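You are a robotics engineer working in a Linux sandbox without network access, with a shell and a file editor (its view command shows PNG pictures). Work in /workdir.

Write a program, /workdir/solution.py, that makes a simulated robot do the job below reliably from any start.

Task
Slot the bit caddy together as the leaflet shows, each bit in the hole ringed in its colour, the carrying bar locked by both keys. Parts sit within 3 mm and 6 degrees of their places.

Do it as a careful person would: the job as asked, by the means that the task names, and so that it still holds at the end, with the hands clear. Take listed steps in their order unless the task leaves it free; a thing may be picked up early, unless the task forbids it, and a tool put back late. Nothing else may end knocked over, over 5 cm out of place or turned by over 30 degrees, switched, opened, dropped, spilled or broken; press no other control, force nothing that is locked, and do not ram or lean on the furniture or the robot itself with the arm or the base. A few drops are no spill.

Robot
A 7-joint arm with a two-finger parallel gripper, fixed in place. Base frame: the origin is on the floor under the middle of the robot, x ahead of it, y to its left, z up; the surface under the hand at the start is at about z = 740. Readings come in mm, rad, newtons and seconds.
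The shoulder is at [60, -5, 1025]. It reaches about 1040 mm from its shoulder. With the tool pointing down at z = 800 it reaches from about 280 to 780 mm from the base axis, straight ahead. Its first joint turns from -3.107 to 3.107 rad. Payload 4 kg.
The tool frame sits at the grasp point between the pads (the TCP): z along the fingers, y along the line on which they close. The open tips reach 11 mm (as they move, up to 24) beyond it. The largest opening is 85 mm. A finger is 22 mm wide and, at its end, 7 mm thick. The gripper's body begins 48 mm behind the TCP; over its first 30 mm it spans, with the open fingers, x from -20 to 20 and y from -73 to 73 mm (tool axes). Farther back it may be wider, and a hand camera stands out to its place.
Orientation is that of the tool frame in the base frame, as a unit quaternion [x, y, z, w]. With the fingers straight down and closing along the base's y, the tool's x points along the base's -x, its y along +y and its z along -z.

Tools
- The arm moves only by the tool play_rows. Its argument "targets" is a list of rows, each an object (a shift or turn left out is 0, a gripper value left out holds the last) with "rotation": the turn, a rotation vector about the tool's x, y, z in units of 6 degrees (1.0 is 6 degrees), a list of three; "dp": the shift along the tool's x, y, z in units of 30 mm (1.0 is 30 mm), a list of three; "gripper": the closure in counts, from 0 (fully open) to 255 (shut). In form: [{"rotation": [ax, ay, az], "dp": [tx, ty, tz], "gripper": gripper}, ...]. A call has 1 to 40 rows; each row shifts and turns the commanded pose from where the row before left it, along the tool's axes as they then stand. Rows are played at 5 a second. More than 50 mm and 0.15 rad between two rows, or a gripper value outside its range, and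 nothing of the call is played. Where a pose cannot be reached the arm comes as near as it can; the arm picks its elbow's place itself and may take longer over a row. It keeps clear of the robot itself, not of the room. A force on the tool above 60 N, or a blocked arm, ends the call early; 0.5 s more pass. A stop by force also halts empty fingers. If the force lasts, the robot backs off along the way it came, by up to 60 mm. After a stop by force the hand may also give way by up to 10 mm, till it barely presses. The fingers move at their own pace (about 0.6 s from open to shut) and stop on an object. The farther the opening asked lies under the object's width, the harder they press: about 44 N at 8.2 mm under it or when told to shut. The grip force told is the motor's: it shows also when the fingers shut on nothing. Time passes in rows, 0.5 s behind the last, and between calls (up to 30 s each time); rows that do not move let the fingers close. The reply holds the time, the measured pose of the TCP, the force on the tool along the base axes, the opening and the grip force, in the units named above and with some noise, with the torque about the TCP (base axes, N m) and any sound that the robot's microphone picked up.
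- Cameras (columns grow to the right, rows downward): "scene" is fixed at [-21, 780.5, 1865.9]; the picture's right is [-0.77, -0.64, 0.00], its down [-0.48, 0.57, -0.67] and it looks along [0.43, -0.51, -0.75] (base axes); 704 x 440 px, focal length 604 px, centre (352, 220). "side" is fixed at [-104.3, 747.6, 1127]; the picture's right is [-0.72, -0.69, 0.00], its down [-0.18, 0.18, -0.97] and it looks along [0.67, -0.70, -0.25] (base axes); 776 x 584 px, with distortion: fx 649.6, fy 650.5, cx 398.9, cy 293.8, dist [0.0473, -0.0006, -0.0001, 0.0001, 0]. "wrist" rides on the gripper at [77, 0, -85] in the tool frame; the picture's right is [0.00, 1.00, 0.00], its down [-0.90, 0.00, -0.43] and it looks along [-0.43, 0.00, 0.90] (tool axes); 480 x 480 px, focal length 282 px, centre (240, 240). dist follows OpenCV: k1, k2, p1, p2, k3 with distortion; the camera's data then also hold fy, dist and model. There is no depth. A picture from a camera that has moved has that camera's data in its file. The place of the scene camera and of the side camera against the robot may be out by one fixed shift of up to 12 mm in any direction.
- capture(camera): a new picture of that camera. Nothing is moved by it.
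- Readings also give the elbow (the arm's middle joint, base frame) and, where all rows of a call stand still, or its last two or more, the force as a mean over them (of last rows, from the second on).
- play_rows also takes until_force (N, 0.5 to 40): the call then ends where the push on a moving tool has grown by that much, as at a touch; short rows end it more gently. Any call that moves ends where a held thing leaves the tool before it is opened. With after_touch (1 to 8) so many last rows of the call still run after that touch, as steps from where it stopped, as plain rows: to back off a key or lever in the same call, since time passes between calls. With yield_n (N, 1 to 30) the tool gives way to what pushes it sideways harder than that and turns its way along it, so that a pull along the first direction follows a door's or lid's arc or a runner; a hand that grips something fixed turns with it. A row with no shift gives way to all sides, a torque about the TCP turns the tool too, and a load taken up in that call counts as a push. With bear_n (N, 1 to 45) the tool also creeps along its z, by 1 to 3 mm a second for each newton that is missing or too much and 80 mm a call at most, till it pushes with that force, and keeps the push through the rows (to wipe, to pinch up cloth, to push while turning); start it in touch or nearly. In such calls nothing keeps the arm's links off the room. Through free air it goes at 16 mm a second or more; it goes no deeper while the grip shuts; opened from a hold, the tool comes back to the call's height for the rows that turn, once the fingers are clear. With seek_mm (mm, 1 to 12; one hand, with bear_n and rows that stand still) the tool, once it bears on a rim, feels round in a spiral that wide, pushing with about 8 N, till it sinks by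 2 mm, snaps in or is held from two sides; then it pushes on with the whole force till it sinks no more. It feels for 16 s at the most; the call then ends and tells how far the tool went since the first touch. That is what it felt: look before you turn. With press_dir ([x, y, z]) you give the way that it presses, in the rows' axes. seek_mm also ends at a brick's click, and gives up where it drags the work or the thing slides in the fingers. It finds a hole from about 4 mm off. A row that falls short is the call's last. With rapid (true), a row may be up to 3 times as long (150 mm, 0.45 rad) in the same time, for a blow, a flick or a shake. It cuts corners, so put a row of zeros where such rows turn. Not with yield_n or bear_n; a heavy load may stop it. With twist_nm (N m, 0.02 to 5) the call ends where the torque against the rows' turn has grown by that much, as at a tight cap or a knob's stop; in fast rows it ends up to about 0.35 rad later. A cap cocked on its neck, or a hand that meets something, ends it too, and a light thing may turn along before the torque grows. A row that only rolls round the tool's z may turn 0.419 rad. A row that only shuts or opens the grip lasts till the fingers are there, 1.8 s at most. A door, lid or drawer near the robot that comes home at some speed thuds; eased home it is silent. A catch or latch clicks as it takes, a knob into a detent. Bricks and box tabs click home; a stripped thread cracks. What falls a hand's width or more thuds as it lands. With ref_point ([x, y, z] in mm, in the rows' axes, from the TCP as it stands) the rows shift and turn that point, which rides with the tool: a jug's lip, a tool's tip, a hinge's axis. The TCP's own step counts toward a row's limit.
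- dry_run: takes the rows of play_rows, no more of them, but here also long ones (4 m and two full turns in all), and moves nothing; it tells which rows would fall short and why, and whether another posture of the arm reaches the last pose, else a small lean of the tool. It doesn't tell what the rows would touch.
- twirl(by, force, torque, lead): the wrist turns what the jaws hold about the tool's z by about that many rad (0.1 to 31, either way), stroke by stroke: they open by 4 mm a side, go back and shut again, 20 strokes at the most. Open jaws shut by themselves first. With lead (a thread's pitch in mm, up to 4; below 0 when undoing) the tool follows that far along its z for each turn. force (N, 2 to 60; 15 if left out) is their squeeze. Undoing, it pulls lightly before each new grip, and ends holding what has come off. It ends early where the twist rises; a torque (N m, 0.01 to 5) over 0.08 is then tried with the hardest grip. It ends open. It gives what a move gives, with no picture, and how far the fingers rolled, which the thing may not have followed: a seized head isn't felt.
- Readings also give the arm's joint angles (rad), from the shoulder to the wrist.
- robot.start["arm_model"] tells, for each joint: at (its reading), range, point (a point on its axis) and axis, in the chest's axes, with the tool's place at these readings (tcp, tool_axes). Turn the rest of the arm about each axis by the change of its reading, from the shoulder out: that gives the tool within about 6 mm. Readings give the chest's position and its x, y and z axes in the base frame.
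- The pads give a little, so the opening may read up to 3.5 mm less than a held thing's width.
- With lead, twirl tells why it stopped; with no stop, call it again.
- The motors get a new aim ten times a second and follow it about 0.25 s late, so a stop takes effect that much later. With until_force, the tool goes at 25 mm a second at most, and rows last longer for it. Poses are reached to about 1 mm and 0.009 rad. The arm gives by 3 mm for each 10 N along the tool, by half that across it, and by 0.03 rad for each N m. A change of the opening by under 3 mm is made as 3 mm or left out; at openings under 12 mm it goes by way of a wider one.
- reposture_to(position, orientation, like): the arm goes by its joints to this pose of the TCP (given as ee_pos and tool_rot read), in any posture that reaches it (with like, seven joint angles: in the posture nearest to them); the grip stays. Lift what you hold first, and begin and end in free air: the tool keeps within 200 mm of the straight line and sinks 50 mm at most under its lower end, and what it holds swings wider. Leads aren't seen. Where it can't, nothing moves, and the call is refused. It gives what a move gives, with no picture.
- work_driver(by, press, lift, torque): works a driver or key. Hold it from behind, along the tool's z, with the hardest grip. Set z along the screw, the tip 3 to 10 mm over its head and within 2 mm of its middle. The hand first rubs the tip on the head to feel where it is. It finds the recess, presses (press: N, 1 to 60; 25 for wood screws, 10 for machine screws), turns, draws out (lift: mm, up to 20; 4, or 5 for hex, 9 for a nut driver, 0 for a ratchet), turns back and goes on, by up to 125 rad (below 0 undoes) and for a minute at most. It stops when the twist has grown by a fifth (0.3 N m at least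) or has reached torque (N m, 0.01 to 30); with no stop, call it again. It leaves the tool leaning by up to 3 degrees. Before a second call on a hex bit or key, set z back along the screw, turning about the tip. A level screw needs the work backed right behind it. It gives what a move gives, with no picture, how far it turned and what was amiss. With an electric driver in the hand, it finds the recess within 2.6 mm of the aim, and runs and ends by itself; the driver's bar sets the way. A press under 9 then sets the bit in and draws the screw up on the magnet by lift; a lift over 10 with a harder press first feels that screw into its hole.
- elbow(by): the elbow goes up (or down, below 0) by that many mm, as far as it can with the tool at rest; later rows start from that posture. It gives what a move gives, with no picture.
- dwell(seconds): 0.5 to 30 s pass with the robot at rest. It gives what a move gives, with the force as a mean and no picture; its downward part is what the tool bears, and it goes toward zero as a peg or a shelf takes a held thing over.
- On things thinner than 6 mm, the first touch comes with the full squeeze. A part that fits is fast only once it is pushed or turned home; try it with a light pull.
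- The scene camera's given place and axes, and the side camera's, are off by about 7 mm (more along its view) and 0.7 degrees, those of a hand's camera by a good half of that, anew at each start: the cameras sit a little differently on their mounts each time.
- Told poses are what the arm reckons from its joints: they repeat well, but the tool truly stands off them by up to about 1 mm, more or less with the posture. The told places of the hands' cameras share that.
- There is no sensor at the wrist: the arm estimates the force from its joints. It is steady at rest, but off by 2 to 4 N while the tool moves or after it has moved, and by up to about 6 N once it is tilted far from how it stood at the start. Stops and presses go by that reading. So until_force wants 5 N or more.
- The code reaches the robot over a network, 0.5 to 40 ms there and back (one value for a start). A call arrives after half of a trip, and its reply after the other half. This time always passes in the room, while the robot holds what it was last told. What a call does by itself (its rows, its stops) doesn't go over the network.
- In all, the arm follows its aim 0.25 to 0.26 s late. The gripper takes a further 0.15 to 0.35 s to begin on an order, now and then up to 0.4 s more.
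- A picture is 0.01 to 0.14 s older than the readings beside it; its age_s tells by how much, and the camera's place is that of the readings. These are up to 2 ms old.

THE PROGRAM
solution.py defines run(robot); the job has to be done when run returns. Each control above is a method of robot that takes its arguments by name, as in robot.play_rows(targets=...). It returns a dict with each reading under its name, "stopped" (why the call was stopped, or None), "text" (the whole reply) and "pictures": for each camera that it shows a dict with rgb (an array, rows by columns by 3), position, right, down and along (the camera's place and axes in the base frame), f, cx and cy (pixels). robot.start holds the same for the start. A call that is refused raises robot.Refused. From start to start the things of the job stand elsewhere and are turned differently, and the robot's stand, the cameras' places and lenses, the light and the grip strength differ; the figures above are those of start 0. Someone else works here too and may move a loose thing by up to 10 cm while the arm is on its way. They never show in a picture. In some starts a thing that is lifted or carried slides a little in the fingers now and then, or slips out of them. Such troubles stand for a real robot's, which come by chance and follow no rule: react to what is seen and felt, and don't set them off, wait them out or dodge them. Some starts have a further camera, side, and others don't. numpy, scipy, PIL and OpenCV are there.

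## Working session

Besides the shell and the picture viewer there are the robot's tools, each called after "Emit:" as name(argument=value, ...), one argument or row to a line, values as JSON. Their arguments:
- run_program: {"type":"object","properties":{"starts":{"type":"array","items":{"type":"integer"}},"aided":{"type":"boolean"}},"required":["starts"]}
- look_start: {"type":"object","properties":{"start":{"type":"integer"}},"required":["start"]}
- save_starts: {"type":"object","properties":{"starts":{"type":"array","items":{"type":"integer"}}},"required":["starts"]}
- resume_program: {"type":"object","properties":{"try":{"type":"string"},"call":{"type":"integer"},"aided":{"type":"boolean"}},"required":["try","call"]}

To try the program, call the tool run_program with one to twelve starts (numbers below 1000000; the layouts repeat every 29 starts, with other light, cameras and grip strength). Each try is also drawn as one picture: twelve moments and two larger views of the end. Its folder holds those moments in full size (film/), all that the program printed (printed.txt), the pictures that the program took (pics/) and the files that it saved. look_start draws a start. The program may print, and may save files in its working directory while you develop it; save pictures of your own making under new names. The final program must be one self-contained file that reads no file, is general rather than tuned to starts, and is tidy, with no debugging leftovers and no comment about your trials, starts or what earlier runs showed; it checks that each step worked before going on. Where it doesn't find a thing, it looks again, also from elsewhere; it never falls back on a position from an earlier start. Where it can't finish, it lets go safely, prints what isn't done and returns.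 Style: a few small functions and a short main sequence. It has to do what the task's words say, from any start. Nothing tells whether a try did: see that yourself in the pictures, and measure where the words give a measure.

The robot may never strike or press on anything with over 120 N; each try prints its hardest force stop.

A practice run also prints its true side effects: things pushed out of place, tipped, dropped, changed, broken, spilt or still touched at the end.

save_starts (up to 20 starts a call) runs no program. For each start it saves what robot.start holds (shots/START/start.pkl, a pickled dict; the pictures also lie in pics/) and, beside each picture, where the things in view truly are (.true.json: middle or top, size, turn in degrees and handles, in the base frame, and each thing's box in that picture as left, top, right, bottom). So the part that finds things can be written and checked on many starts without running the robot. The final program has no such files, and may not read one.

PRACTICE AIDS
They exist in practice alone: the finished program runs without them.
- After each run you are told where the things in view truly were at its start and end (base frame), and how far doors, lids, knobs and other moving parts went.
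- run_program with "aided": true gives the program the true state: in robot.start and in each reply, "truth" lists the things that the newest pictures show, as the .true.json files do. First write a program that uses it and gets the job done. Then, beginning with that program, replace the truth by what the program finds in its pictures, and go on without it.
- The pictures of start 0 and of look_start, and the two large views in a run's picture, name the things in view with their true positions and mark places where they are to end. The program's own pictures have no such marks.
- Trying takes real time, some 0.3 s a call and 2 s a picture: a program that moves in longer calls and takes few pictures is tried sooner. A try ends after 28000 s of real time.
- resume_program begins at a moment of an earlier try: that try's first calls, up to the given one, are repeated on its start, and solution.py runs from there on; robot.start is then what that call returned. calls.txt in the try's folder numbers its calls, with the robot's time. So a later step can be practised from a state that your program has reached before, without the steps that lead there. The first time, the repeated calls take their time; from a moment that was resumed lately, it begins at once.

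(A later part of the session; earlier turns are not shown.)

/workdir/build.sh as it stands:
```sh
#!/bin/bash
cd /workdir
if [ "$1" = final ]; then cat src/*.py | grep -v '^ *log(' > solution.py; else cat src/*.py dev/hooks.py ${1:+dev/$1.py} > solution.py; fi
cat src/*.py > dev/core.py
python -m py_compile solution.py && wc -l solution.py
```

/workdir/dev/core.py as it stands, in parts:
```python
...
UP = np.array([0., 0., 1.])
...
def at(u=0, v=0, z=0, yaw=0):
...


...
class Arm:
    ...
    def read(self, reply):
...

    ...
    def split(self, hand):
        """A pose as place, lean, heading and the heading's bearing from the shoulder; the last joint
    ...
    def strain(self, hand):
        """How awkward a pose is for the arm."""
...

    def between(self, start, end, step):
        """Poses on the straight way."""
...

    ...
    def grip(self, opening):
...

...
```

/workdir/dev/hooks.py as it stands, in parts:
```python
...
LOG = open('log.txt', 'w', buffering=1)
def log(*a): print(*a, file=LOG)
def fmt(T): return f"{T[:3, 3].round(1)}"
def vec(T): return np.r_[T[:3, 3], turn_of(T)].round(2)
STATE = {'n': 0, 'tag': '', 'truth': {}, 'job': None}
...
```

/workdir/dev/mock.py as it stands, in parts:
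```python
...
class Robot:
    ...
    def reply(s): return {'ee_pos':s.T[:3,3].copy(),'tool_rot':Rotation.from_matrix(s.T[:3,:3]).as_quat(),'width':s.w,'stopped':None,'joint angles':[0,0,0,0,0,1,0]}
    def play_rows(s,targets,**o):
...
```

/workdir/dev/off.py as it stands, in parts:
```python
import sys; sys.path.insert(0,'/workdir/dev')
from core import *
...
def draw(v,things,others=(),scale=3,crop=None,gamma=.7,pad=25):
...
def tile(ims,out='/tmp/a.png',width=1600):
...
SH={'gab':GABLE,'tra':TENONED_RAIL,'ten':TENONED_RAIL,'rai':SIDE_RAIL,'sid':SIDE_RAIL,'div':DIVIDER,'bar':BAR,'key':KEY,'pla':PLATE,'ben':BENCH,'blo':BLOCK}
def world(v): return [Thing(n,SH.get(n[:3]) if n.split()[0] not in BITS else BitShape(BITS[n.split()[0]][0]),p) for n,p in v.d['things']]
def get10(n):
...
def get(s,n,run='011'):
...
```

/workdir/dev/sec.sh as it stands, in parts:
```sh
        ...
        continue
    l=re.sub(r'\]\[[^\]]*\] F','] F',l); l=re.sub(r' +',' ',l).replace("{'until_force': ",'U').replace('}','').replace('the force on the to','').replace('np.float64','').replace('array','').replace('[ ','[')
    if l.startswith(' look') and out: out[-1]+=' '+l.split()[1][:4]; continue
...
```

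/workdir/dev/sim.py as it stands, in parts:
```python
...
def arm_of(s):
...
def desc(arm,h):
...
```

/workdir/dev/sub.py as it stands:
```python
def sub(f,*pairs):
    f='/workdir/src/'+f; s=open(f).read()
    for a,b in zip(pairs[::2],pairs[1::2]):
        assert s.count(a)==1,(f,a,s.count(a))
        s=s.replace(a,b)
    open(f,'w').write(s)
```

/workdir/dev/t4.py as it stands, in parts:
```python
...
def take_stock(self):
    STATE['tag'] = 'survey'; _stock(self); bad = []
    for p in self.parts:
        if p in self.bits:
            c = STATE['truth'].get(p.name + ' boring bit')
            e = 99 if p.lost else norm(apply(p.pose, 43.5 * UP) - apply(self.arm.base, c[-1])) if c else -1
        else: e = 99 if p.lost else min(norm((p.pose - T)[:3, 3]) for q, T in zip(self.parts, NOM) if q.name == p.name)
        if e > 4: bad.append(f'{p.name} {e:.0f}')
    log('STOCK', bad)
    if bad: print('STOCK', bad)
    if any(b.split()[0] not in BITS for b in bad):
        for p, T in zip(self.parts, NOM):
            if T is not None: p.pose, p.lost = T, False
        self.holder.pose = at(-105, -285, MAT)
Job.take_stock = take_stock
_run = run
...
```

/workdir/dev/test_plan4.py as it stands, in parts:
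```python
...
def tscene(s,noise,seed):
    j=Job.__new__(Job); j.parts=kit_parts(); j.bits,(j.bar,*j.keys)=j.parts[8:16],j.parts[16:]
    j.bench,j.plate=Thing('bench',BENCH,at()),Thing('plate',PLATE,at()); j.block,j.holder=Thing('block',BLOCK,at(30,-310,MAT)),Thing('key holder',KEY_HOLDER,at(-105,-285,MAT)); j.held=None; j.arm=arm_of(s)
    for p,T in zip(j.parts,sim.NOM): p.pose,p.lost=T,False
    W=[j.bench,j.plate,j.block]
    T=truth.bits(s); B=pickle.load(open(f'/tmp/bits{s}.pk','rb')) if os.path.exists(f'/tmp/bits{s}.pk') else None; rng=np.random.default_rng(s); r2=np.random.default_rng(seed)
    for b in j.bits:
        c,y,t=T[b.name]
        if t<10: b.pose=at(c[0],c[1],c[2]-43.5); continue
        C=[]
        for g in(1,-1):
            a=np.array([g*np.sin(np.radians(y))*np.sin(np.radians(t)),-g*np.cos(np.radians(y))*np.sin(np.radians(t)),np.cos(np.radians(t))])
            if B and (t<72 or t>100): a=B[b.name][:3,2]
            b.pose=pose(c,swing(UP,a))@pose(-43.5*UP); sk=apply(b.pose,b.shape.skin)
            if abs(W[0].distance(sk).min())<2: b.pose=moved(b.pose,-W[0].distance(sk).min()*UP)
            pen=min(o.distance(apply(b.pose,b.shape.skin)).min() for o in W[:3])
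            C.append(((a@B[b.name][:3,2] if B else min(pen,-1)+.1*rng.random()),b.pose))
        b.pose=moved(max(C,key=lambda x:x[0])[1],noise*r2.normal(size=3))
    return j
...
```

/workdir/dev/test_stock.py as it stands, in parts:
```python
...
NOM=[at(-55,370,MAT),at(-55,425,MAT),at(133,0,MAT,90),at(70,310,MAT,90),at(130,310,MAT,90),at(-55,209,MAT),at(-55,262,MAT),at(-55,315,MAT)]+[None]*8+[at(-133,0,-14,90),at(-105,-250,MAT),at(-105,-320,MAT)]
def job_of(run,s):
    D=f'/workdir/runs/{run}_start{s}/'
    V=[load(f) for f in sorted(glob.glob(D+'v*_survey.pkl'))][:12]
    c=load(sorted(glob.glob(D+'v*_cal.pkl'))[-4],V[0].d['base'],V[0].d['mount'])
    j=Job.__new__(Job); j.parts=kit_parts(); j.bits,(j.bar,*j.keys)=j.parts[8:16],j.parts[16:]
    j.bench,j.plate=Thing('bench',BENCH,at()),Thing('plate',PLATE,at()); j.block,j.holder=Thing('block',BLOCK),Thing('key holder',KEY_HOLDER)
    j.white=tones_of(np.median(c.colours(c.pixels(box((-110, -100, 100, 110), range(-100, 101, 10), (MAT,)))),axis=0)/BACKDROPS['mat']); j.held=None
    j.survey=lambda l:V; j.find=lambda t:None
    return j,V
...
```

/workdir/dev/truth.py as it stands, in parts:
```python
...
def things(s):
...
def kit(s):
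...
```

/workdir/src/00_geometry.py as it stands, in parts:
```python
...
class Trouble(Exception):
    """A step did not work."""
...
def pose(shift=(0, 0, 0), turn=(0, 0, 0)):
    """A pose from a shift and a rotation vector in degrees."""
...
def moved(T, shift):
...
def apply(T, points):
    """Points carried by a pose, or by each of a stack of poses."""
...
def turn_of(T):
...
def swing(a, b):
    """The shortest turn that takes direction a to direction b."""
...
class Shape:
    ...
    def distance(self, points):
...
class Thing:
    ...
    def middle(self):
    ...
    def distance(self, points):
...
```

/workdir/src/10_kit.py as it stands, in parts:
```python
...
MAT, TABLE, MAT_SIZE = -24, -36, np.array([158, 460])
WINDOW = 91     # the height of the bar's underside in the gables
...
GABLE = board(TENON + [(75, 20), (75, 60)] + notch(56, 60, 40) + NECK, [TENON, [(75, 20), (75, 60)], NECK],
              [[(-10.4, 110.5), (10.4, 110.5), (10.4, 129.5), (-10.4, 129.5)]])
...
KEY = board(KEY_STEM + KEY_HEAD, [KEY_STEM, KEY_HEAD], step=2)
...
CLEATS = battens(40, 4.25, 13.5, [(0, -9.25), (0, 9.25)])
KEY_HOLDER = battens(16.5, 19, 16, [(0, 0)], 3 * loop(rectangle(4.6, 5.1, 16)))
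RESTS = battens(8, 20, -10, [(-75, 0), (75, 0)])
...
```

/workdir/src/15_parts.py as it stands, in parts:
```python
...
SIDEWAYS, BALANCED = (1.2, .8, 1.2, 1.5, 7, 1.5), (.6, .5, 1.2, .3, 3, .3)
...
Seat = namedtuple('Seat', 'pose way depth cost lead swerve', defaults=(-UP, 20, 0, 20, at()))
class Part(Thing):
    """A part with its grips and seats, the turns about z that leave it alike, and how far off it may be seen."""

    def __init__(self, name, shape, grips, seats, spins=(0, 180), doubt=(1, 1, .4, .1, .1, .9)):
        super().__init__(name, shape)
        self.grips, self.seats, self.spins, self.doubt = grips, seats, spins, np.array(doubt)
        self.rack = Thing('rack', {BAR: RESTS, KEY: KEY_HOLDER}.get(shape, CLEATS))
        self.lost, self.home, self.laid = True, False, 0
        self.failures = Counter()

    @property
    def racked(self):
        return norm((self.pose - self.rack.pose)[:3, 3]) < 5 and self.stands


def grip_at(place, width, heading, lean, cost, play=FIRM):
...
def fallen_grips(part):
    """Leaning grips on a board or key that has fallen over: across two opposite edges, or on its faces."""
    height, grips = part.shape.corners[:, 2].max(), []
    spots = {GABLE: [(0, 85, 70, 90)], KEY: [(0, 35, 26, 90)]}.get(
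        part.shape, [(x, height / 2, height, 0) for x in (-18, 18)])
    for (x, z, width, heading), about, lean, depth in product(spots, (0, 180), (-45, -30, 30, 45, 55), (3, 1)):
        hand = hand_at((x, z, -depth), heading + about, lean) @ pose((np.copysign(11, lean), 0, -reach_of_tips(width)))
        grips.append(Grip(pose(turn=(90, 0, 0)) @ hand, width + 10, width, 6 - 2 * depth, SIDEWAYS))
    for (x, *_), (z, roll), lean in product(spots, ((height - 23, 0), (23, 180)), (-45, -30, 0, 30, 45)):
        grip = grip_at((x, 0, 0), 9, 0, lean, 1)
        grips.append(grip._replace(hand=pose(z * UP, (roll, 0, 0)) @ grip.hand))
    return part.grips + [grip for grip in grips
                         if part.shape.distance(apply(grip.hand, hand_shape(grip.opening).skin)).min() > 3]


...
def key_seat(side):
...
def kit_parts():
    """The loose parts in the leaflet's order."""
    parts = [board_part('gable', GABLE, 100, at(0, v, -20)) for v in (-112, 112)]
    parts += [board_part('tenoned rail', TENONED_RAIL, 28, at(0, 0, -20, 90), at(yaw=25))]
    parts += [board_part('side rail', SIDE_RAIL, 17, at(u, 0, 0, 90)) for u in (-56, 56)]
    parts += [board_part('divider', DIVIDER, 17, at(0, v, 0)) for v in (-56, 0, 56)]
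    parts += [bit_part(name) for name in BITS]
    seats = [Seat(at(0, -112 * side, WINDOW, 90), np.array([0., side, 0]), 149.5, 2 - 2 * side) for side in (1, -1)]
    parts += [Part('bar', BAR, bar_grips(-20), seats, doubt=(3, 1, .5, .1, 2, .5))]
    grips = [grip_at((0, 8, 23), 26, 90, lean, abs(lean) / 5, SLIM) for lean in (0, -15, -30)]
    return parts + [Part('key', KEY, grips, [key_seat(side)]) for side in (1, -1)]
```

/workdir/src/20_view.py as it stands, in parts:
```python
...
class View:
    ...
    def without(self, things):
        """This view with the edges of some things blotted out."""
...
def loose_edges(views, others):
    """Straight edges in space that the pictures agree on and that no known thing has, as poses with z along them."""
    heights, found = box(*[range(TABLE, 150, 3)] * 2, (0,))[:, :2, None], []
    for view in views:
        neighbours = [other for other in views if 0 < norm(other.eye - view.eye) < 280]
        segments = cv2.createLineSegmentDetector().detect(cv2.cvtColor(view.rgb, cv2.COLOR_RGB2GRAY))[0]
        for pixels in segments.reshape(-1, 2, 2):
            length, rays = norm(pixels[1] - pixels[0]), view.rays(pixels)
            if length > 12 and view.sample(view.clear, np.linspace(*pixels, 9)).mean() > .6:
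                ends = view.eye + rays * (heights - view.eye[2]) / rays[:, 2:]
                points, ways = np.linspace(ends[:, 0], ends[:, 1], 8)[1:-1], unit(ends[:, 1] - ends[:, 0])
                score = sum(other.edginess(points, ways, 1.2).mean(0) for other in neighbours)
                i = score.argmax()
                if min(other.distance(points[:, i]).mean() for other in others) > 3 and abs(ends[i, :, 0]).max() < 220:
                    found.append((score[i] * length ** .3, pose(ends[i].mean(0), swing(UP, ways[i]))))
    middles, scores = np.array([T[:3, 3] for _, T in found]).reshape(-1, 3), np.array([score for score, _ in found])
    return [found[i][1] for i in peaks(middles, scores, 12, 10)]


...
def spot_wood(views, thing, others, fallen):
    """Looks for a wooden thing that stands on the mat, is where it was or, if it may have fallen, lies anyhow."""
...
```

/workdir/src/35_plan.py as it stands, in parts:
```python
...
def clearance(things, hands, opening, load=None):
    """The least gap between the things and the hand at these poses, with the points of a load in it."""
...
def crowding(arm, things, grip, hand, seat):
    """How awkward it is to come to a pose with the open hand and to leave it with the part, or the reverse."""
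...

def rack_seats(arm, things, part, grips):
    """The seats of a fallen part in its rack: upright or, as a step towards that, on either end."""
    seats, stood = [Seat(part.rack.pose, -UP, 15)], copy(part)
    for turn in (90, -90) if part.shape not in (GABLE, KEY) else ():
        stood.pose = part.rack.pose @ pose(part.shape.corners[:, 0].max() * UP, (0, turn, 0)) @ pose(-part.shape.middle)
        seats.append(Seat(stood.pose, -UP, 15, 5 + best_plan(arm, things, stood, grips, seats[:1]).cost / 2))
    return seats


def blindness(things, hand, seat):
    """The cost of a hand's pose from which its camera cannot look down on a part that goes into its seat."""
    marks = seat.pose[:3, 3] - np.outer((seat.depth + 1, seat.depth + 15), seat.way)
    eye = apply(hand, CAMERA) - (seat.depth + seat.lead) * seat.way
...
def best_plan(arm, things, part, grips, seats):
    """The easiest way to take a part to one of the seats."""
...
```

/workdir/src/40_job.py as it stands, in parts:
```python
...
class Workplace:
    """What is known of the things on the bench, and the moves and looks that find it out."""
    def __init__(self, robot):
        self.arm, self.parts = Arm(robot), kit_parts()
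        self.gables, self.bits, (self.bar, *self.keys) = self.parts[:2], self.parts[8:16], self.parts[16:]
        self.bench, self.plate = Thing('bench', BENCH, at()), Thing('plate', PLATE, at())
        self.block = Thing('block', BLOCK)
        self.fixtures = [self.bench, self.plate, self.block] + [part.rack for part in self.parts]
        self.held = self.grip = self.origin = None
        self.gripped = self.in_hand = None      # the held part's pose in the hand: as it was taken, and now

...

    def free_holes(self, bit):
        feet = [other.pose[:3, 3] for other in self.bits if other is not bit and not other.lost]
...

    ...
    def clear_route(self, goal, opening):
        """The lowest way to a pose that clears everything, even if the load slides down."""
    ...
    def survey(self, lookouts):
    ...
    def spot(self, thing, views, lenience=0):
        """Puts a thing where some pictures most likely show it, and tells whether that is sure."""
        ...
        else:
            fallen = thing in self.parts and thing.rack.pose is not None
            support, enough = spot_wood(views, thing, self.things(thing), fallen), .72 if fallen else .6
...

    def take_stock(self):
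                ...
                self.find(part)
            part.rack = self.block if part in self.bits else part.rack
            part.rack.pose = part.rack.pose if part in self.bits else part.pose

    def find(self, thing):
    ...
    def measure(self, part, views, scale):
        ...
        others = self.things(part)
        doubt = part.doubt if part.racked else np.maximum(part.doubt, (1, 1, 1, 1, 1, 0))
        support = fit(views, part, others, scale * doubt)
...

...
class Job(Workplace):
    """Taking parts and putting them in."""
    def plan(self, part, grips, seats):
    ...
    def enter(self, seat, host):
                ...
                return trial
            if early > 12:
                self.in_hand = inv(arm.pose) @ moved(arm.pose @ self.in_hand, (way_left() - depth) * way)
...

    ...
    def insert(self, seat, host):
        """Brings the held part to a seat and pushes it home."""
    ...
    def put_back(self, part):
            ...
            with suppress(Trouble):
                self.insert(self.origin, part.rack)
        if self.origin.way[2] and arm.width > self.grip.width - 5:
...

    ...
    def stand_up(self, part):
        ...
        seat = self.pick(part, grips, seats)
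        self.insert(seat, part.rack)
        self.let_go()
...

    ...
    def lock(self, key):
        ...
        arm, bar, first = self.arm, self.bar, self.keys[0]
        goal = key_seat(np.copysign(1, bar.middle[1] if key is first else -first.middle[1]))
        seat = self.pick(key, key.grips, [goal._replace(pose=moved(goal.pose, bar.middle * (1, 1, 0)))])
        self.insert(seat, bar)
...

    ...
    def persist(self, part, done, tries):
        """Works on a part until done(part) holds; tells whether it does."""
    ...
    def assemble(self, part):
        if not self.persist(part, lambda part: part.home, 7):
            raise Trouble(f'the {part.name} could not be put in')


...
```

```bash
cd /workdir; cat > dev/_e.py <<'E'
import sys; sys.path.insert(0,'/workdir/dev')
from sub import sub
sub('40_job.py',
'''        self.fixtures = [self.bench, self.plate, self.block] + [part.rack for part in self.parts]
''','''        self.woods = [part for part in self.parts if part not in self.bits]
        self.fixtures = [self.bench, self.plate, self.block] + [part.rack for part in self.woods]
        for bit in self.bits:
            bit.rack = self.block
''',
'''            part.rack = self.block if part in self.bits else part.rack
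            part.rack.pose = part.rack.pose if part in self.bits else part.pose
''','''        for part in self.woods:
            part.rack.pose = part.pose
''',
"fallen = thing in self.parts and","fallen = thing in self.woods and",
"            if early > 12:","            if early > 12 and peck:",
'''        goal = key_seat(np.copysign(1, bar.middle[1] if key is first else -first.middle[1]))
''','''        if key is not first:
            bar.pose = moved(bar.pose, (0, -bar.middle[1], 0))
        goal = key_seat(np.copysign(1, bar.middle[1] if key is first else -first.middle[1]))
''',
"part.home, 7)","part.home, 9)")
sub('15_parts.py',"[Part('key', KEY, grips, [key_seat(side)]) for side in (1, -1)]","[Part('key', KEY, grips, []) for _ in range(2)]")
E
python dev/_e.py
python - <<'E'
import re
s=open('/workdir/dev/hooks.py').read()
s=s.replace("def log(*a): print(*a, file=LOG)","def log(*a):\n    if a[0] == '=====': STATE['tag'] = a[1].split()[0]\n    print(*a, file=LOG)")
open('/workdir/dev/hooks.py','w').write(s)
for f in ('t3','t4'):
    s=open(f'/workdir/dev/{f}.py').read()
    s=s.replace("p.pose, p.lost = T, False","p.pose, p.lost, p.rack.pose = T, False, T").replace("        self.holder.pose = at(-105, -285, MAT)\n","")
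    open(f'/workdir/dev/{f}.py','w').write(s)
s=open('/workdir/dev/off.py').read()
s=s.replace("def world(v): return [Thing(n,SH.get(n[:3]) if","def rack_shape(p): return RESTS if p[2,3]>-20 else KEY_HOLDER if p[1,3]<-200 else CLEATS\ndef blank_job():\n    import core; A=core.Arm; core.Arm=lambda r:None\n    try: return Job(None)\n    finally: core.Arm=A\ndef world(v): return [Thing(n,rack_shape(p) if n=='rack' else KEY_HOLDER if n=='key holder' else SH.get(n[:3]) if")
open('/workdir/dev/off.py','w').write(s)
s=open('/workdir/dev/test_stock.py').read()
a=s.index("    j=Job.__new__(Job)"); b=s.index("    j.white=")
s=s[:a]+"    j=blank_job()\n"+s[b:]
open('/workdir/dev/test_stock.py','w').write(s)
s=open('/workdir/dev/test_plan4.py').read()
a=s.index("    j=Job.__new__(Job)"); b=s.index("    W=[j.bench")
s=s[:a]+"    j=blank_job(); j.block.pose=at(30,-310,MAT); j.arm=arm_of(s)\n    for p,T in zip(j.parts,sim.NOM): p.pose,p.lost=T,False\n    for p in j.woods: p.rack.pose=p.pose\n"+s[b:]
open('/workdir/dev/test_plan4.py','w').write(s)
E
./build.sh t3
cat > dev/_v.py <<'E'
from off import *
import sim,core
V=[get(303,n,'017')[0] for n in (112,113,114,115)]
W=world(V[0]); d=[w for w in W if w.name=='divider'][0]; W=[w for w in W if w is not d]
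W+=[Thing('rack',rack_shape(T),T) for T in sim.NOM[:8]+sim.NOM[16:]]
t=time.time(); E=loose_edges([v.without(W) for v in V],W); print(time.time()-t)
for e in E: print(e[:3,3].round(),e[:3,2].round(2))
t=time.time(); s=spot_wood(V,d,W,True); print(s,vec(d.pose),d.middle,time.time()-t)
tile([draw(v,[d],W,scale=2) for v in V],width=1300)
E
OMP_NUM_THREADS=1 python dev/_v.py; (cd dev; OMP_NUM_THREADS=1 timeout 420 python test_stock.py 017 303 305 306 313 2>&1 | cut -c1-330)
```

```text
1649 solution.py
3.8885087966918945
[-164.  111.  -22.] [0.01 1.   0.01]
[-165.   38.  -24.] [-0.01  1.   -0.03]
[-165.   80.  -24.] [0.01 1.   0.05]
[-194.   82.  -34.] [-0.   -1.   -0.02]
[-164.   -3.  -22.] [0.   1.   0.02]
[-75. -47.  18.] [ 0.01  1.   -0.08]
[-79. -73.   4.] [ 0.02  1.   -0.03]
[54. 26. 44.] [-0.04 -1.    0.07]
[ 54. -27.  45.] [0.01 1.   0.  ]
[-155.   49.   30.] [-0. -1. -0.]
0.9661590524534687 [-97.48 -82.21 -20.06 -23.85  25.   -89.43] [-87.17473948 -82.62110227  -2.9270419 ] 20.89151358604431
303 100s blk 0.89/1 gab 0.78/1 gab 0.74/1 ten 0.82/1 sid 0.86/1 sid 0.84/1 div 0.89/1 div 0.88/1 div 0.83/1 bla* 0.68/1 pur 1.04/2 blu* 0.68/2 gre* 0.68/2 red 1.06/2 ora 1.05/2 yel 1.04/2 whi 1.06/2 bar 0.87/1 key 0.77/1 key 0.75/2
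305 100s blk 0.88/1 gab 0.81/1 gab 0.76/1 ten 0.88/1 sid 0.88/1 sid 0.86/1 div 0.87/1 div 0.87/1 div 0.85/2 bla 1.00/2 pur* 0.69/2 blu* 0.75/1 gre* 0.75/1 red 1.07/2 ora 1.08/2 yel 1.06/2 whi 1.06/2 bar 0.97/1 key 0.80/1 key 0.74/1
306 93s blk 0.91/1 gab 0.71/1 gab 0.67/1 ten 0.83/1 sid 0.83/2 sid 0.73/2 div 0.86/1 div 0.86/1 div 0.91/1 bla* 0.60/2 pur 0.96/2 blu* 0.68/2 gre* 0.60/3 red 0.94/2 ora 0.92/2 yel 1.02/2 whi 0.97/2 bar 0.82/1 key 0.76/1 key 0.67/1
313 99s blk 0.9/1 gab 0.79/1 gab 0.83/1 ten 0.92/1 sid 0.87/1 sid 0.88/1 div 0.86/1 div 0.85/1 div 0.86/1 bla 1.07/1 pur* 0.77/1 blu* 0.79/1 gre* 0.65/4 red 1.06/1 ora 1.09/1 yel 1.09/1 whi 1.09/1 bar 0.87/2 key 0.70/2 key 0.69/1
```

View /tmp/a.png

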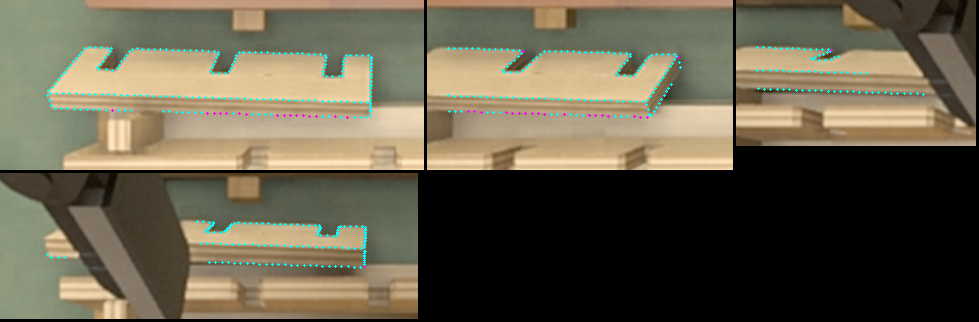

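```bash
cd /workdir; cat > dev/_e.py <<'E'
import sys; sys.path.insert(0,'/workdir/dev')
from sub import sub
sub('20_view.py',
'''                i = score.argmax()
                if min(other.distance(points[:, i]).mean() for other in others) > 3 and abs(ends[i, :, 0]).max() < 220:
                    found.append((score[i] * length ** .3, pose(ends[i].mean(0), swing(UP, ways[i]))))
''','''                i = score.argmax()
                middle, gap = ends[i].mean(0), min(other.distance(points[:, i]).mean() for other in others)
                if gap > 3 and abs(middle[0]) < 220 and middle[2] > MAT + 4:
                    found.append((score[i] * length ** .3, pose(middle, swing(UP, ways[i]))))
''')
E
python dev/_e.py; ./build.sh t3
cat > dev/test_fall.py <<'E'
from test_stock import *
import sim
from sim import arm_of, desc
def scene(s,k):
    j=blank_job(); j.block.pose=at(30,-310,MAT); j.arm=arm_of(s)
    for p,T in zip(j.parts,sim.NOM): p.pose,p.lost=T,False
    for p in j.woods: p.rack.pose=p.pose
    for p in j.parts[:k]:
        if p.seats: p.pose=p.seats[0].pose
    if k>16: j.bar.pose=at(0,0,WINDOW,90)
    return j,j.parts[k]
def flat(p,u,v,z,yaw): return at(u,v,z+4.5,yaw)@pose(turn=(-90,0,0))@pose(-p.shape.middle)
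def steps(j,p):
    out=[]
    for _ in range(3):
        if p.stands: break
        g=fallen_grips(p); S=rack_seats(j.arm,j.things(p),p,g)
        try: pl=j.plan(p,g,S)
        except Trouble: out.append('NONE'+str([round(s.cost) if s.cost<99 else 'inf' for s in S])); break
        out.append(f"{pl.cost:.0f}w{pl.grip.width:.0f}:{desc(j.arm,p.pose@at(yaw=pl.spin)@pl.grip.hand)}>{desc(j.arm,pl.seat.pose@pl.grip.hand)}"); p.pose=pl.seat.pose
    return ' '.join(out)
if __name__=='__main__':
  for s in map(int,sys.argv[1:]):
    for k,u,v,z,yaw in ((0,0,0,0,30),(1,40,200,MAT,70),(2,0,0,0,80),(3,10,0,20,70),(4,0,0,20,100),(5,0,-20,40,10),(5,50,195,MAT,5),(7,0,30,40,-30),(17,-110,-170,MAT,20),(18,-110,100,MAT,120)):
        j,p=scene(s,k); p.pose=flat(p,u,v,z,yaw); t=time.time()
        print(s,p.name[:5],k,steps(j,p),f'{time.time()-t:.0f}s',flush=True)
E
cd dev; OMP_NUM_THREADS=1 python test_fall.py 0 13 | cut -c1-200; python - <<'E'
import truth
print({s:(truth.kit(s)[0][:2].round().tolist(),round(truth.kit(s)[1])) for s in range(29)})
E
```

```text
1650 solution.py
0 gable 0 4w70:h120/l45/r-281>h90/l45/r-257 0s
0 gable 1 NONE[0] 0s
0 tenon 2 NONE[0, 7, 6] 1s
0 side  3 NONE[0, 'inf', 6] 1s
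0 side  4 11w40:h100/l30/r-200>h180/l60/r-246 3w9:h-90/l45/r-92>h90/l45/r-93 1s
0 divid 5 20w40:h10/l45/r-440>h90/l45/r-73 9w9:h180/l45/r-410>h0/l45/r-396 2s
0 divid 5 NONE[0, 'inf', 9] 1s
0 divid 7 11w40:h-30/l30/r-80>h90/l60/r-286 4w9:h0/l45/r-318>h180/l45/r-328 1s
0 key 17 NONE[0] 0s
0 key 18 NONE[0] 0s
13 gable 0 4w70:h-60/l45/r-282>h-90/l45/r-235 0s
13 gable 1 NONE[0] 0s
13 tenon 2 NONE[0, 7, 'inf'] 0s
13 side  3 NONE[0, 'inf', 6] 0s
13 side  4 13w40:h100/l30/r-126>h180/l60/r-272 3w9:h-90/l45/r-52>h90/l45/r-56 1s
13 divid 5 14w40:h10/l30/r-333>h90/l60/r-72 13w40:h90/l35/r-126>h90/l35/r-126 13w40:h90/l35/r-126>h90/l35/r-126 2s
13 divid 5 NONE[0, 'inf', 13] 1s
13 divid 7 22w40:h-30/l30/r-20>h90/l60/r-240 6w9:h180/l45/r-373>h0/l45/r-357 2s
13 key 17 NONE[0] 0s
13 key 18 NONE[0] 0s
{0: ([550.0, 35.0], 0), 1: ([550.0, -65.0], 0), 2: ([550.0, -65.0], 0), 3: ([435.0, 343.0], 45), 4: ([550.0, 85.0], 0), 5: ([550.0, 35.0], 0), 6: ([550.0, 35.0], 0), 7: ([308.0, -400.0], -45), 8: ([550.0, -15.0], 0), 9: ([600.0, -15.0], 0), 10: ([550.0, 35.0], 0), 11: ([550.0, -15.0], 0), 12: ([449.0, -329.0], -45), 13: ([600.0, -65.0], 0), 14: ([550.0, 35.0], 0), 15: ([600.0, -15.0], 0), 16: ([550.0, 35.0], 0), 17: ([470.0, 308.0], 45), 18: ([550.0, 85.0], 0), 19: ([550.0, -15.0], 0), 20: ([500.0, -65.0], 0), 21: ([600.0, 35.0], 0), 22: ([550.0, 85.0], 0), 23: ([550.0, -115.0], 0), 24: ([550.0, 135.0], 0), 25: ([600.0, -115.0], 0), 26: ([600.0, -15.0], 0), 27: ([600.0, -15.0], 0), 28: ([500.0, -65.0], 0)}
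```

```bash
cd /workdir; cat > dev/_e.py <<'E'
import sys; sys.path.insert(0,'/workdir/dev')
from sub import sub
sub('15_parts.py',"(-45, -30, 30, 45, 55), (3, 1)","(-45, -30, -15, 15, 30, 45, 55), (3, 1)")
sub('35_plan.py',
'''def rack_seats(arm, things, part, grips):
    """The seats of a fallen part in its rack: upright or, as a step towards that, on either end."""
    seats, stood = [Seat(part.rack.pose, -UP, 15)], copy(part)
    for turn in (90, -90) if part.shape not in (GABLE, KEY) else ():
        stood.pose = part.rack.pose @ pose(part.shape.corners[:, 0].max() * UP, (0, turn, 0)) @ pose(-part.shape.middle)
        seats.append(Seat(stood.pose, -UP, 15, 5 + best_plan(arm, things, stood, grips, seats[:1]).cost / 2))
    return seats
''','''def rack_seats(arm, things, part, grips):
    """The seats of a fallen part in the racks that have room for it: upright or, as a step towards that, on end."""
    seats, stood = [], copy(part)
    for rack in things:
        if rack.shape is part.rack.shape:
            seats.append(Seat(rack.pose, -UP, 15))
            for turn in (90, -90) if part.shape not in (GABLE, KEY) else ():
                stood.pose = rack.pose @ pose(part.shape.corners[:, 0].max() * UP, (0, turn, 0)) @ pose(-part.shape.middle)
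                seats.append(Seat(stood.pose, -UP, 15, 3 + best_plan(arm, things, stood, grips, [Seat(rack.pose, -UP, 15)]).cost))
    solids = [thing for thing in things if thing.name not in ('rack', 'bench')]
    return [seat for seat in seats if min(thing.distance(apply(seat.pose, part.shape.skin)).min() for thing in solids) > 5]
''')
sub('40_job.py',
'''        for bit in self.bits:
            bit.rack = self.block
''','',
'''    def free_holes(self, bit):''','''    def host_of(self, seat):
        return min(self.fixtures[1:], key=lambda thing: thing.distance(seat.pose[:3, 3]))

    def free_holes(self, bit):''',
"self.insert(self.origin, part.rack)","self.insert(self.origin, self.host_of(self.origin))",
"self.insert(seat, part.rack)","self.insert(seat, self.host_of(seat))",
"doubt = part.doubt if part.racked else","racked = part in self.woods and norm((part.pose - part.rack.pose)[:3, 3]) < 5 and part.stands\n        doubt = part.doubt if racked else")
sub('15_parts.py','''
    @property
    def racked(self):
        return norm((self.pose - self.rack.pose)[:3, 3]) < 5 and self.stands
''','')
E
python dev/_e.py; ./build.sh t3; cd dev; sed -i 's/(1,40,200,MAT,70)/(1,60,195,MAT,90)/; s/(17,-110,-170,MAT,20),(18,-110,100,MAT,120)/(17,-125,-180,MAT,20),(17,-125,0,MAT,0),(18,-125,0,MAT,90),(18,0,200,MAT,120)/' test_fall.py;  OMP_NUM_THREADS=1 python test_fall.py 0 13 | cut -c1-200
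```

```text
1652 solution.py
0 gable 0 4w70:h120/l45/r-281>h90/l45/r-257 0s
0 gable 1 NONE[0, 0] 0s
0 tenon 2 12w60:h-100/l15/r-204>h-90/l75/r-281 2w9:h0/l45/r-271>h-90/l45/r-68 8s
0 side  3 8w40:h70/l15/r-190>h90/l75/r-261 3w9:h0/l45/r-210>h180/l45/r-228 9s
0 side  4 8w40:h-80/l15/r-218>h0/l75/r-259 3w9:h-90/l45/r-87>h0/l45/r-279 9s
0 divid 5 7w40:h10/l30/r-86>h90/l60/r-254 3w9:h0/l45/r-223>h-90/l45/r-93 9s
0 divid 5 22w40:h5/l30/r-5>h90/l60/r-255 3w9:h0/l45/r-223>h-90/l45/r-93 8s
0 divid 7 10w40:h-30/l30/r-80>h90/l60/r-257 3w9:h0/l45/r-223>h-90/l45/r-93 8s
0 key 17 7w26:h-70/l45/r-430>h-90/l45/r-134 0s
0 key 17 NONE[0] 0s
0 key 18 NONE[0] 0s
0 key 18 NONE[0] 0s
13 gable 0 4w70:h-60/l45/r-282>h-90/l45/r-235 0s
13 gable 1 NONE[0, 0] 0s
13 tenon 2 12w60:h-100/l15/r-170>h-90/l75/r-239 3w9:h0/l45/r-293>h90/l45/r-36 8s
13 side  3 9w40:h70/l15/r-149>h90/l75/r-233 4w9:h0/l45/r-273>h180/l45/r-295 9s
13 side  4 8w40:h-80/l15/r-157>h0/l75/r-290 3w9:h-90/l45/r-47>h0/l45/r-295 8s
13 divid 5 10w40:h10/l30/r-39>h90/l60/r-233 3w9:h0/l45/r-287>h-90/l45/r-56 8s
13 divid 5 NONE[0, 'inf', 8, 0, 'inf', 7, 0, 13, 'inf', 0, 'inf', 6, 0, 'inf', 6, 0, 'inf', 19] 4s
13 divid 7 12w40:h-30/l30/r-53>h90/l60/r-233 3w9:h0/l45/r-287>h-90/l45/r-56 8s
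13 key 17 6w26:h-70/l45/r-390>h90/l45/r-286 0s
13 key 17 NONE[0] 0s
13 key 18 NONE[0] 0s
13 key 18 NONE[0] 0s
```

```bash
cd /workdir; cat > dev/_v.py <<'E'
from test_fall import *
for k,u,v,z,yaw in ((17,-125,0,MAT,0),(18,-125,0,MAT,90),(1,60,195,MAT,90)):
    j,p=scene(0,k); p.pose=flat(p,u,v,z,yaw); T=j.things(p); g=fallen_grips(p); S=rack_seats(j.arm,T,p,g)
    for gr in g:
        if gr.play is not SIDEWAYS or gr.cost: continue
        for sp in (0,180):
            h=p.pose@at(yaw=sp)@gr.hand
            if h[2,2]<-.6:
                worst=min(T,key=lambda t:clearance([t],[h],gr.width))
                d=[round(crowding(j.arm,T,gr,s.pose@at(yaw=q)@gr.hand,s),1) for s in S for q in(0,180) if (s.pose@at(yaw=q)@gr.hand)[2,2]<-.2]
                if d: print(p.name,desc(j.arm,h),round(clearance(T,[h],gr.width),1),worst.name,round(j.arm.strain(h),1),round(crowding(j.arm,T,gr,h,Seat(p.pose)),1),d)
E
OMP_NUM_THREADS=1 python dev/_v.py | sed 's/np.float64//g'
```

```text
key h90/l45/r-269 -2.8 divider 0.1 inf [(1.9), (1.0)]
key h90/l30/r-308 1.5 bench 0.1 3.3 [(inf), (inf)]
key h90/l15/r-338 1.1 divider 0.1 inf [inf, (inf)]
key h-90/l15/r-338 1.5 bench 0.2 inf [inf, (inf)]
key h-90/l30/r-308 1.5 bench 0.2 3.5 [(inf), (inf)]
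key h-90/l45/r-269 -2.8 divider 0.2 inf [(0.9), (1.6)]
key h180/l45/r-588 1.5 bench inf inf [(2.3), (1.0)]
key h180/l30/r-521 1.5 bench inf inf [inf, (inf)]
key h180/l15/r-437 1.5 bench 10.2 13.5 [inf, (inf)]
key h-0/l15/r-437 1.5 bench 3.0 6.3 [inf, (inf)]
key h-0/l30/r-521 1.5 bench inf inf [inf, (inf)]
key h0/l45/r-588 1.5 bench inf inf [(0.9), (1.9)]
gable h180/l45/r-340 -4.5 divider 3.8 inf [(0.0), (inf), (0.0), (inf)]
gable h180/l30/r-284 -0.1 divider 3.8 inf [(0.0), (inf), (0.0), (inf)]
gable h0/l30/r-284 -0.1 divider 0.0 inf [(1.9), (inf), (2.2), (inf)]
gable h-0/l45/r-340 -4.0 divider 0.0 inf [(1.4), (inf), (1.7), (inf)]
```

```bash
cd /workdir; cat > dev/_e.py <<'E'
import sys; sys.path.insert(0,'/workdir/dev')
from sub import sub
sub('15_parts.py',"KEY: [(0, 35, 26, 90)]","KEY: [(0, 37.5, 26, 90)]")
E
python dev/_e.py
cat > dev/t5.py <<'E'

# forced drops of wooden parts in transit; no bits
NOM=[at(-55,370,MAT),at(-55,425,MAT),at(133,0,MAT,90),at(70,310,MAT,90),at(130,310,MAT,90),at(-55,209,MAT),at(-55,262,MAT),at(-55,315,MAT)]+[None]*8+[at(-133,0,-14,90),at(-105,-250,MAT),at(-105,-320,MAT)]
def take_stock(self):
    STATE['tag'] = 'survey'; self.block.pose = at(30, -310, MAT)
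    self.survey([(0, -310, 300)])
    for p, T in zip(self.parts, NOM):
        if T is not None: p.pose, p.lost, p.rack.pose = T, False, T
        else:
            c = STATE['truth'].get(p.name + ' boring bit')
            if c:
                c = apply(self.arm.base, c[-1])
                if c[2] > 15: p.pose, p.lost = at(c[0], c[1], c[2] - 43.5), False
    rng = STATE['rng'] = np.random.default_rng(int(self.arm.robot.start['pictures']['wrist']['rgb'].sum()))
    STATE['kind'] = kind = rng.choice(3, p=(.25, .5, .25))
    W = self.woods
    STATE['todo'] = [W[:3], W[:8], W[:2] + W[8:]][kind]
    STATE['drop'] = [[W[rng.integers(2)], W[2]], [W[3 + rng.integers(2)], *rng.permutation(W[5:8])[:2]], W[8:]][kind]
Job.take_stock = take_stock
Job.stand_up_bits = lambda self: None
def assemble(self, part):
    if part not in STATE['todo'] or self.arm.reply['time'] > 1000: return
    try: ok = self.persist(part, lambda part: part.home, 6)
    except Trouble as t: ok = False; log('GIVEUP', t)
    if not ok and part.name in ('gable', 'bar'): STATE['todo'] = []
    log('RESULT', part.name, ok)
Job.assemble = assemble
_travel = Workplace.travel
def travel(self, goal, opening=None):
    if self.held in STATE.get('drop', []):
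        STATE['drop'].remove(self.held); arm = self.arm; way = []
        for g in (*self.clear_route(goal, arm.width), goal): way += arm.between(way[-1] if way else arm.aim, g, 30) + [g]
        i = int(STATE['rng'].integers(3, len(way))); way = way[:i + 2]; chain = [arm.aim] + way
        rows = [{'dp': list(T[:3, 3] / 30), 'rotation': list(turn_of(T) / 6)} for T in (inv(a) @ b for a, b in zip(chain, chain[1:]))]
        rows[max(i - 2, 0)]['gripper'] = int((85.3 - arm.width - 8) * 3)
        for k in range(0, len(rows), 40): arm.read(arm.robot.play_rows(targets=rows[k:k + 40]))
        arm.aim = way[-1]; log('DROP', self.held.name, i, fmt(arm.pose)); arm.grip(0)
        raise Trouble('dropped')
    return _travel(self, goal, opening)
Workplace.travel = travel
_print = print
def print(*a): log('PRINT', *a)
_run = run
def run(robot):
    STATE['tag'] = 'cal'
    try: _run(robot)
    except Exception: log(traceback.format_exc()); _print('crash', traceback.format_exc()[-300:])
E
./build.sh t5; cat dev/mock.py | cut -c1-240
```

```text
1677 solution.py
import sys; sys.path.insert(0,'/workdir/dev')
import core, time, truth
from core import *
np.set_printoptions(suppress=True, linewidth=220)
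core.vec=lambda T: np.r_[T[:3, 3], turn_of(T)].round(1)
core.STATE={}
VERB=len(sys.argv)>2
core.log=lambda *a: print(*a) if (VERB or 'plan' in str(a[0]) or '===' in str(a[0]) or 'TROUBLE' in str(a[0])) else None
NOM=[at(-55,370,MAT),at(-55,425,MAT),at(133,0,MAT,90),at(70,310,MAT,90),at(130,310,MAT,90),at(-55,209,MAT),at(-55,262,MAT),at(-55,315,MAT)]+[at(*h,MAT) for h in ((65,-341),(-5,-279),(65,-217),(-5,-403),(-5,-217),(65,-403),(-5,-341),(65,-279
class Robot:
    class Refused(Exception): pass
    def __init__(s):
        s.T=hand_at((500,-200,1040),180); s.w=85; s.t=0; s.job=None; s.start=s.reply()
    def reply(s): return {'ee_pos':s.T[:3,3].copy(),'tool_rot':Rotation.from_matrix(s.T[:3,:3]).as_quat(),'width':s.w,'stopped':None,'joint angles':[0,0,0,0,0,1,0]}
    def play_rows(s,targets,**o):
        assert 1<=len(targets)<=40
        for r in targets:
            assert norm(r['dp'])*30<=50, r
            assert norm(r['rotation'])*6<=8.59 or (abs(r['rotation'][0])+abs(r['rotation'][1])<1e-6), r
            s.T=s.T@pose(np.array(r['dp'])*30,np.array(r['rotation'])*6); s.t+=.2
            if 'gripper' in r:
                s.w=85.3-r['gripper']/3
                if r['gripper']==255 and getattr(s.job,'lastplan',None): s.w=s.job.lastplan.grip.width
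        s.t+=.5
        return s.reply()
s=int(sys.argv[1])
r=Robot(); job=Job(r); r.job=job
o,yaw=truth.kit(s); job.arm.rebase(at(*o,yaw)); job.arm.white=np.zeros(3)
class V:
    def visible(s,*a): return [0]*999,
job.arm.look=lambda: V()
core.fit=lambda *a,**k: .95
for p,T in zip(job.parts,NOM): p.pose,p.lost=T,False
job.block.pose=at(30,-310,MAT); job.holder.pose=at(-105,-285,MAT)
_p=job.plan
def plan(*a):
    t=time.time(); job.lastplan=_p(*a); return job.lastplan
job.plan=plan
t0=time.time()
job.survey(LOOKOUTS); print('survey',r.t, [round(job.arm.overreach(eye_at(p))) for p in LOOKOUTS], round(job.arm.overreach(eye_at((-70,0,320)))))
for p in job.parts: job.assemble(p)
print('done',r.t,time.time()-t0)
```

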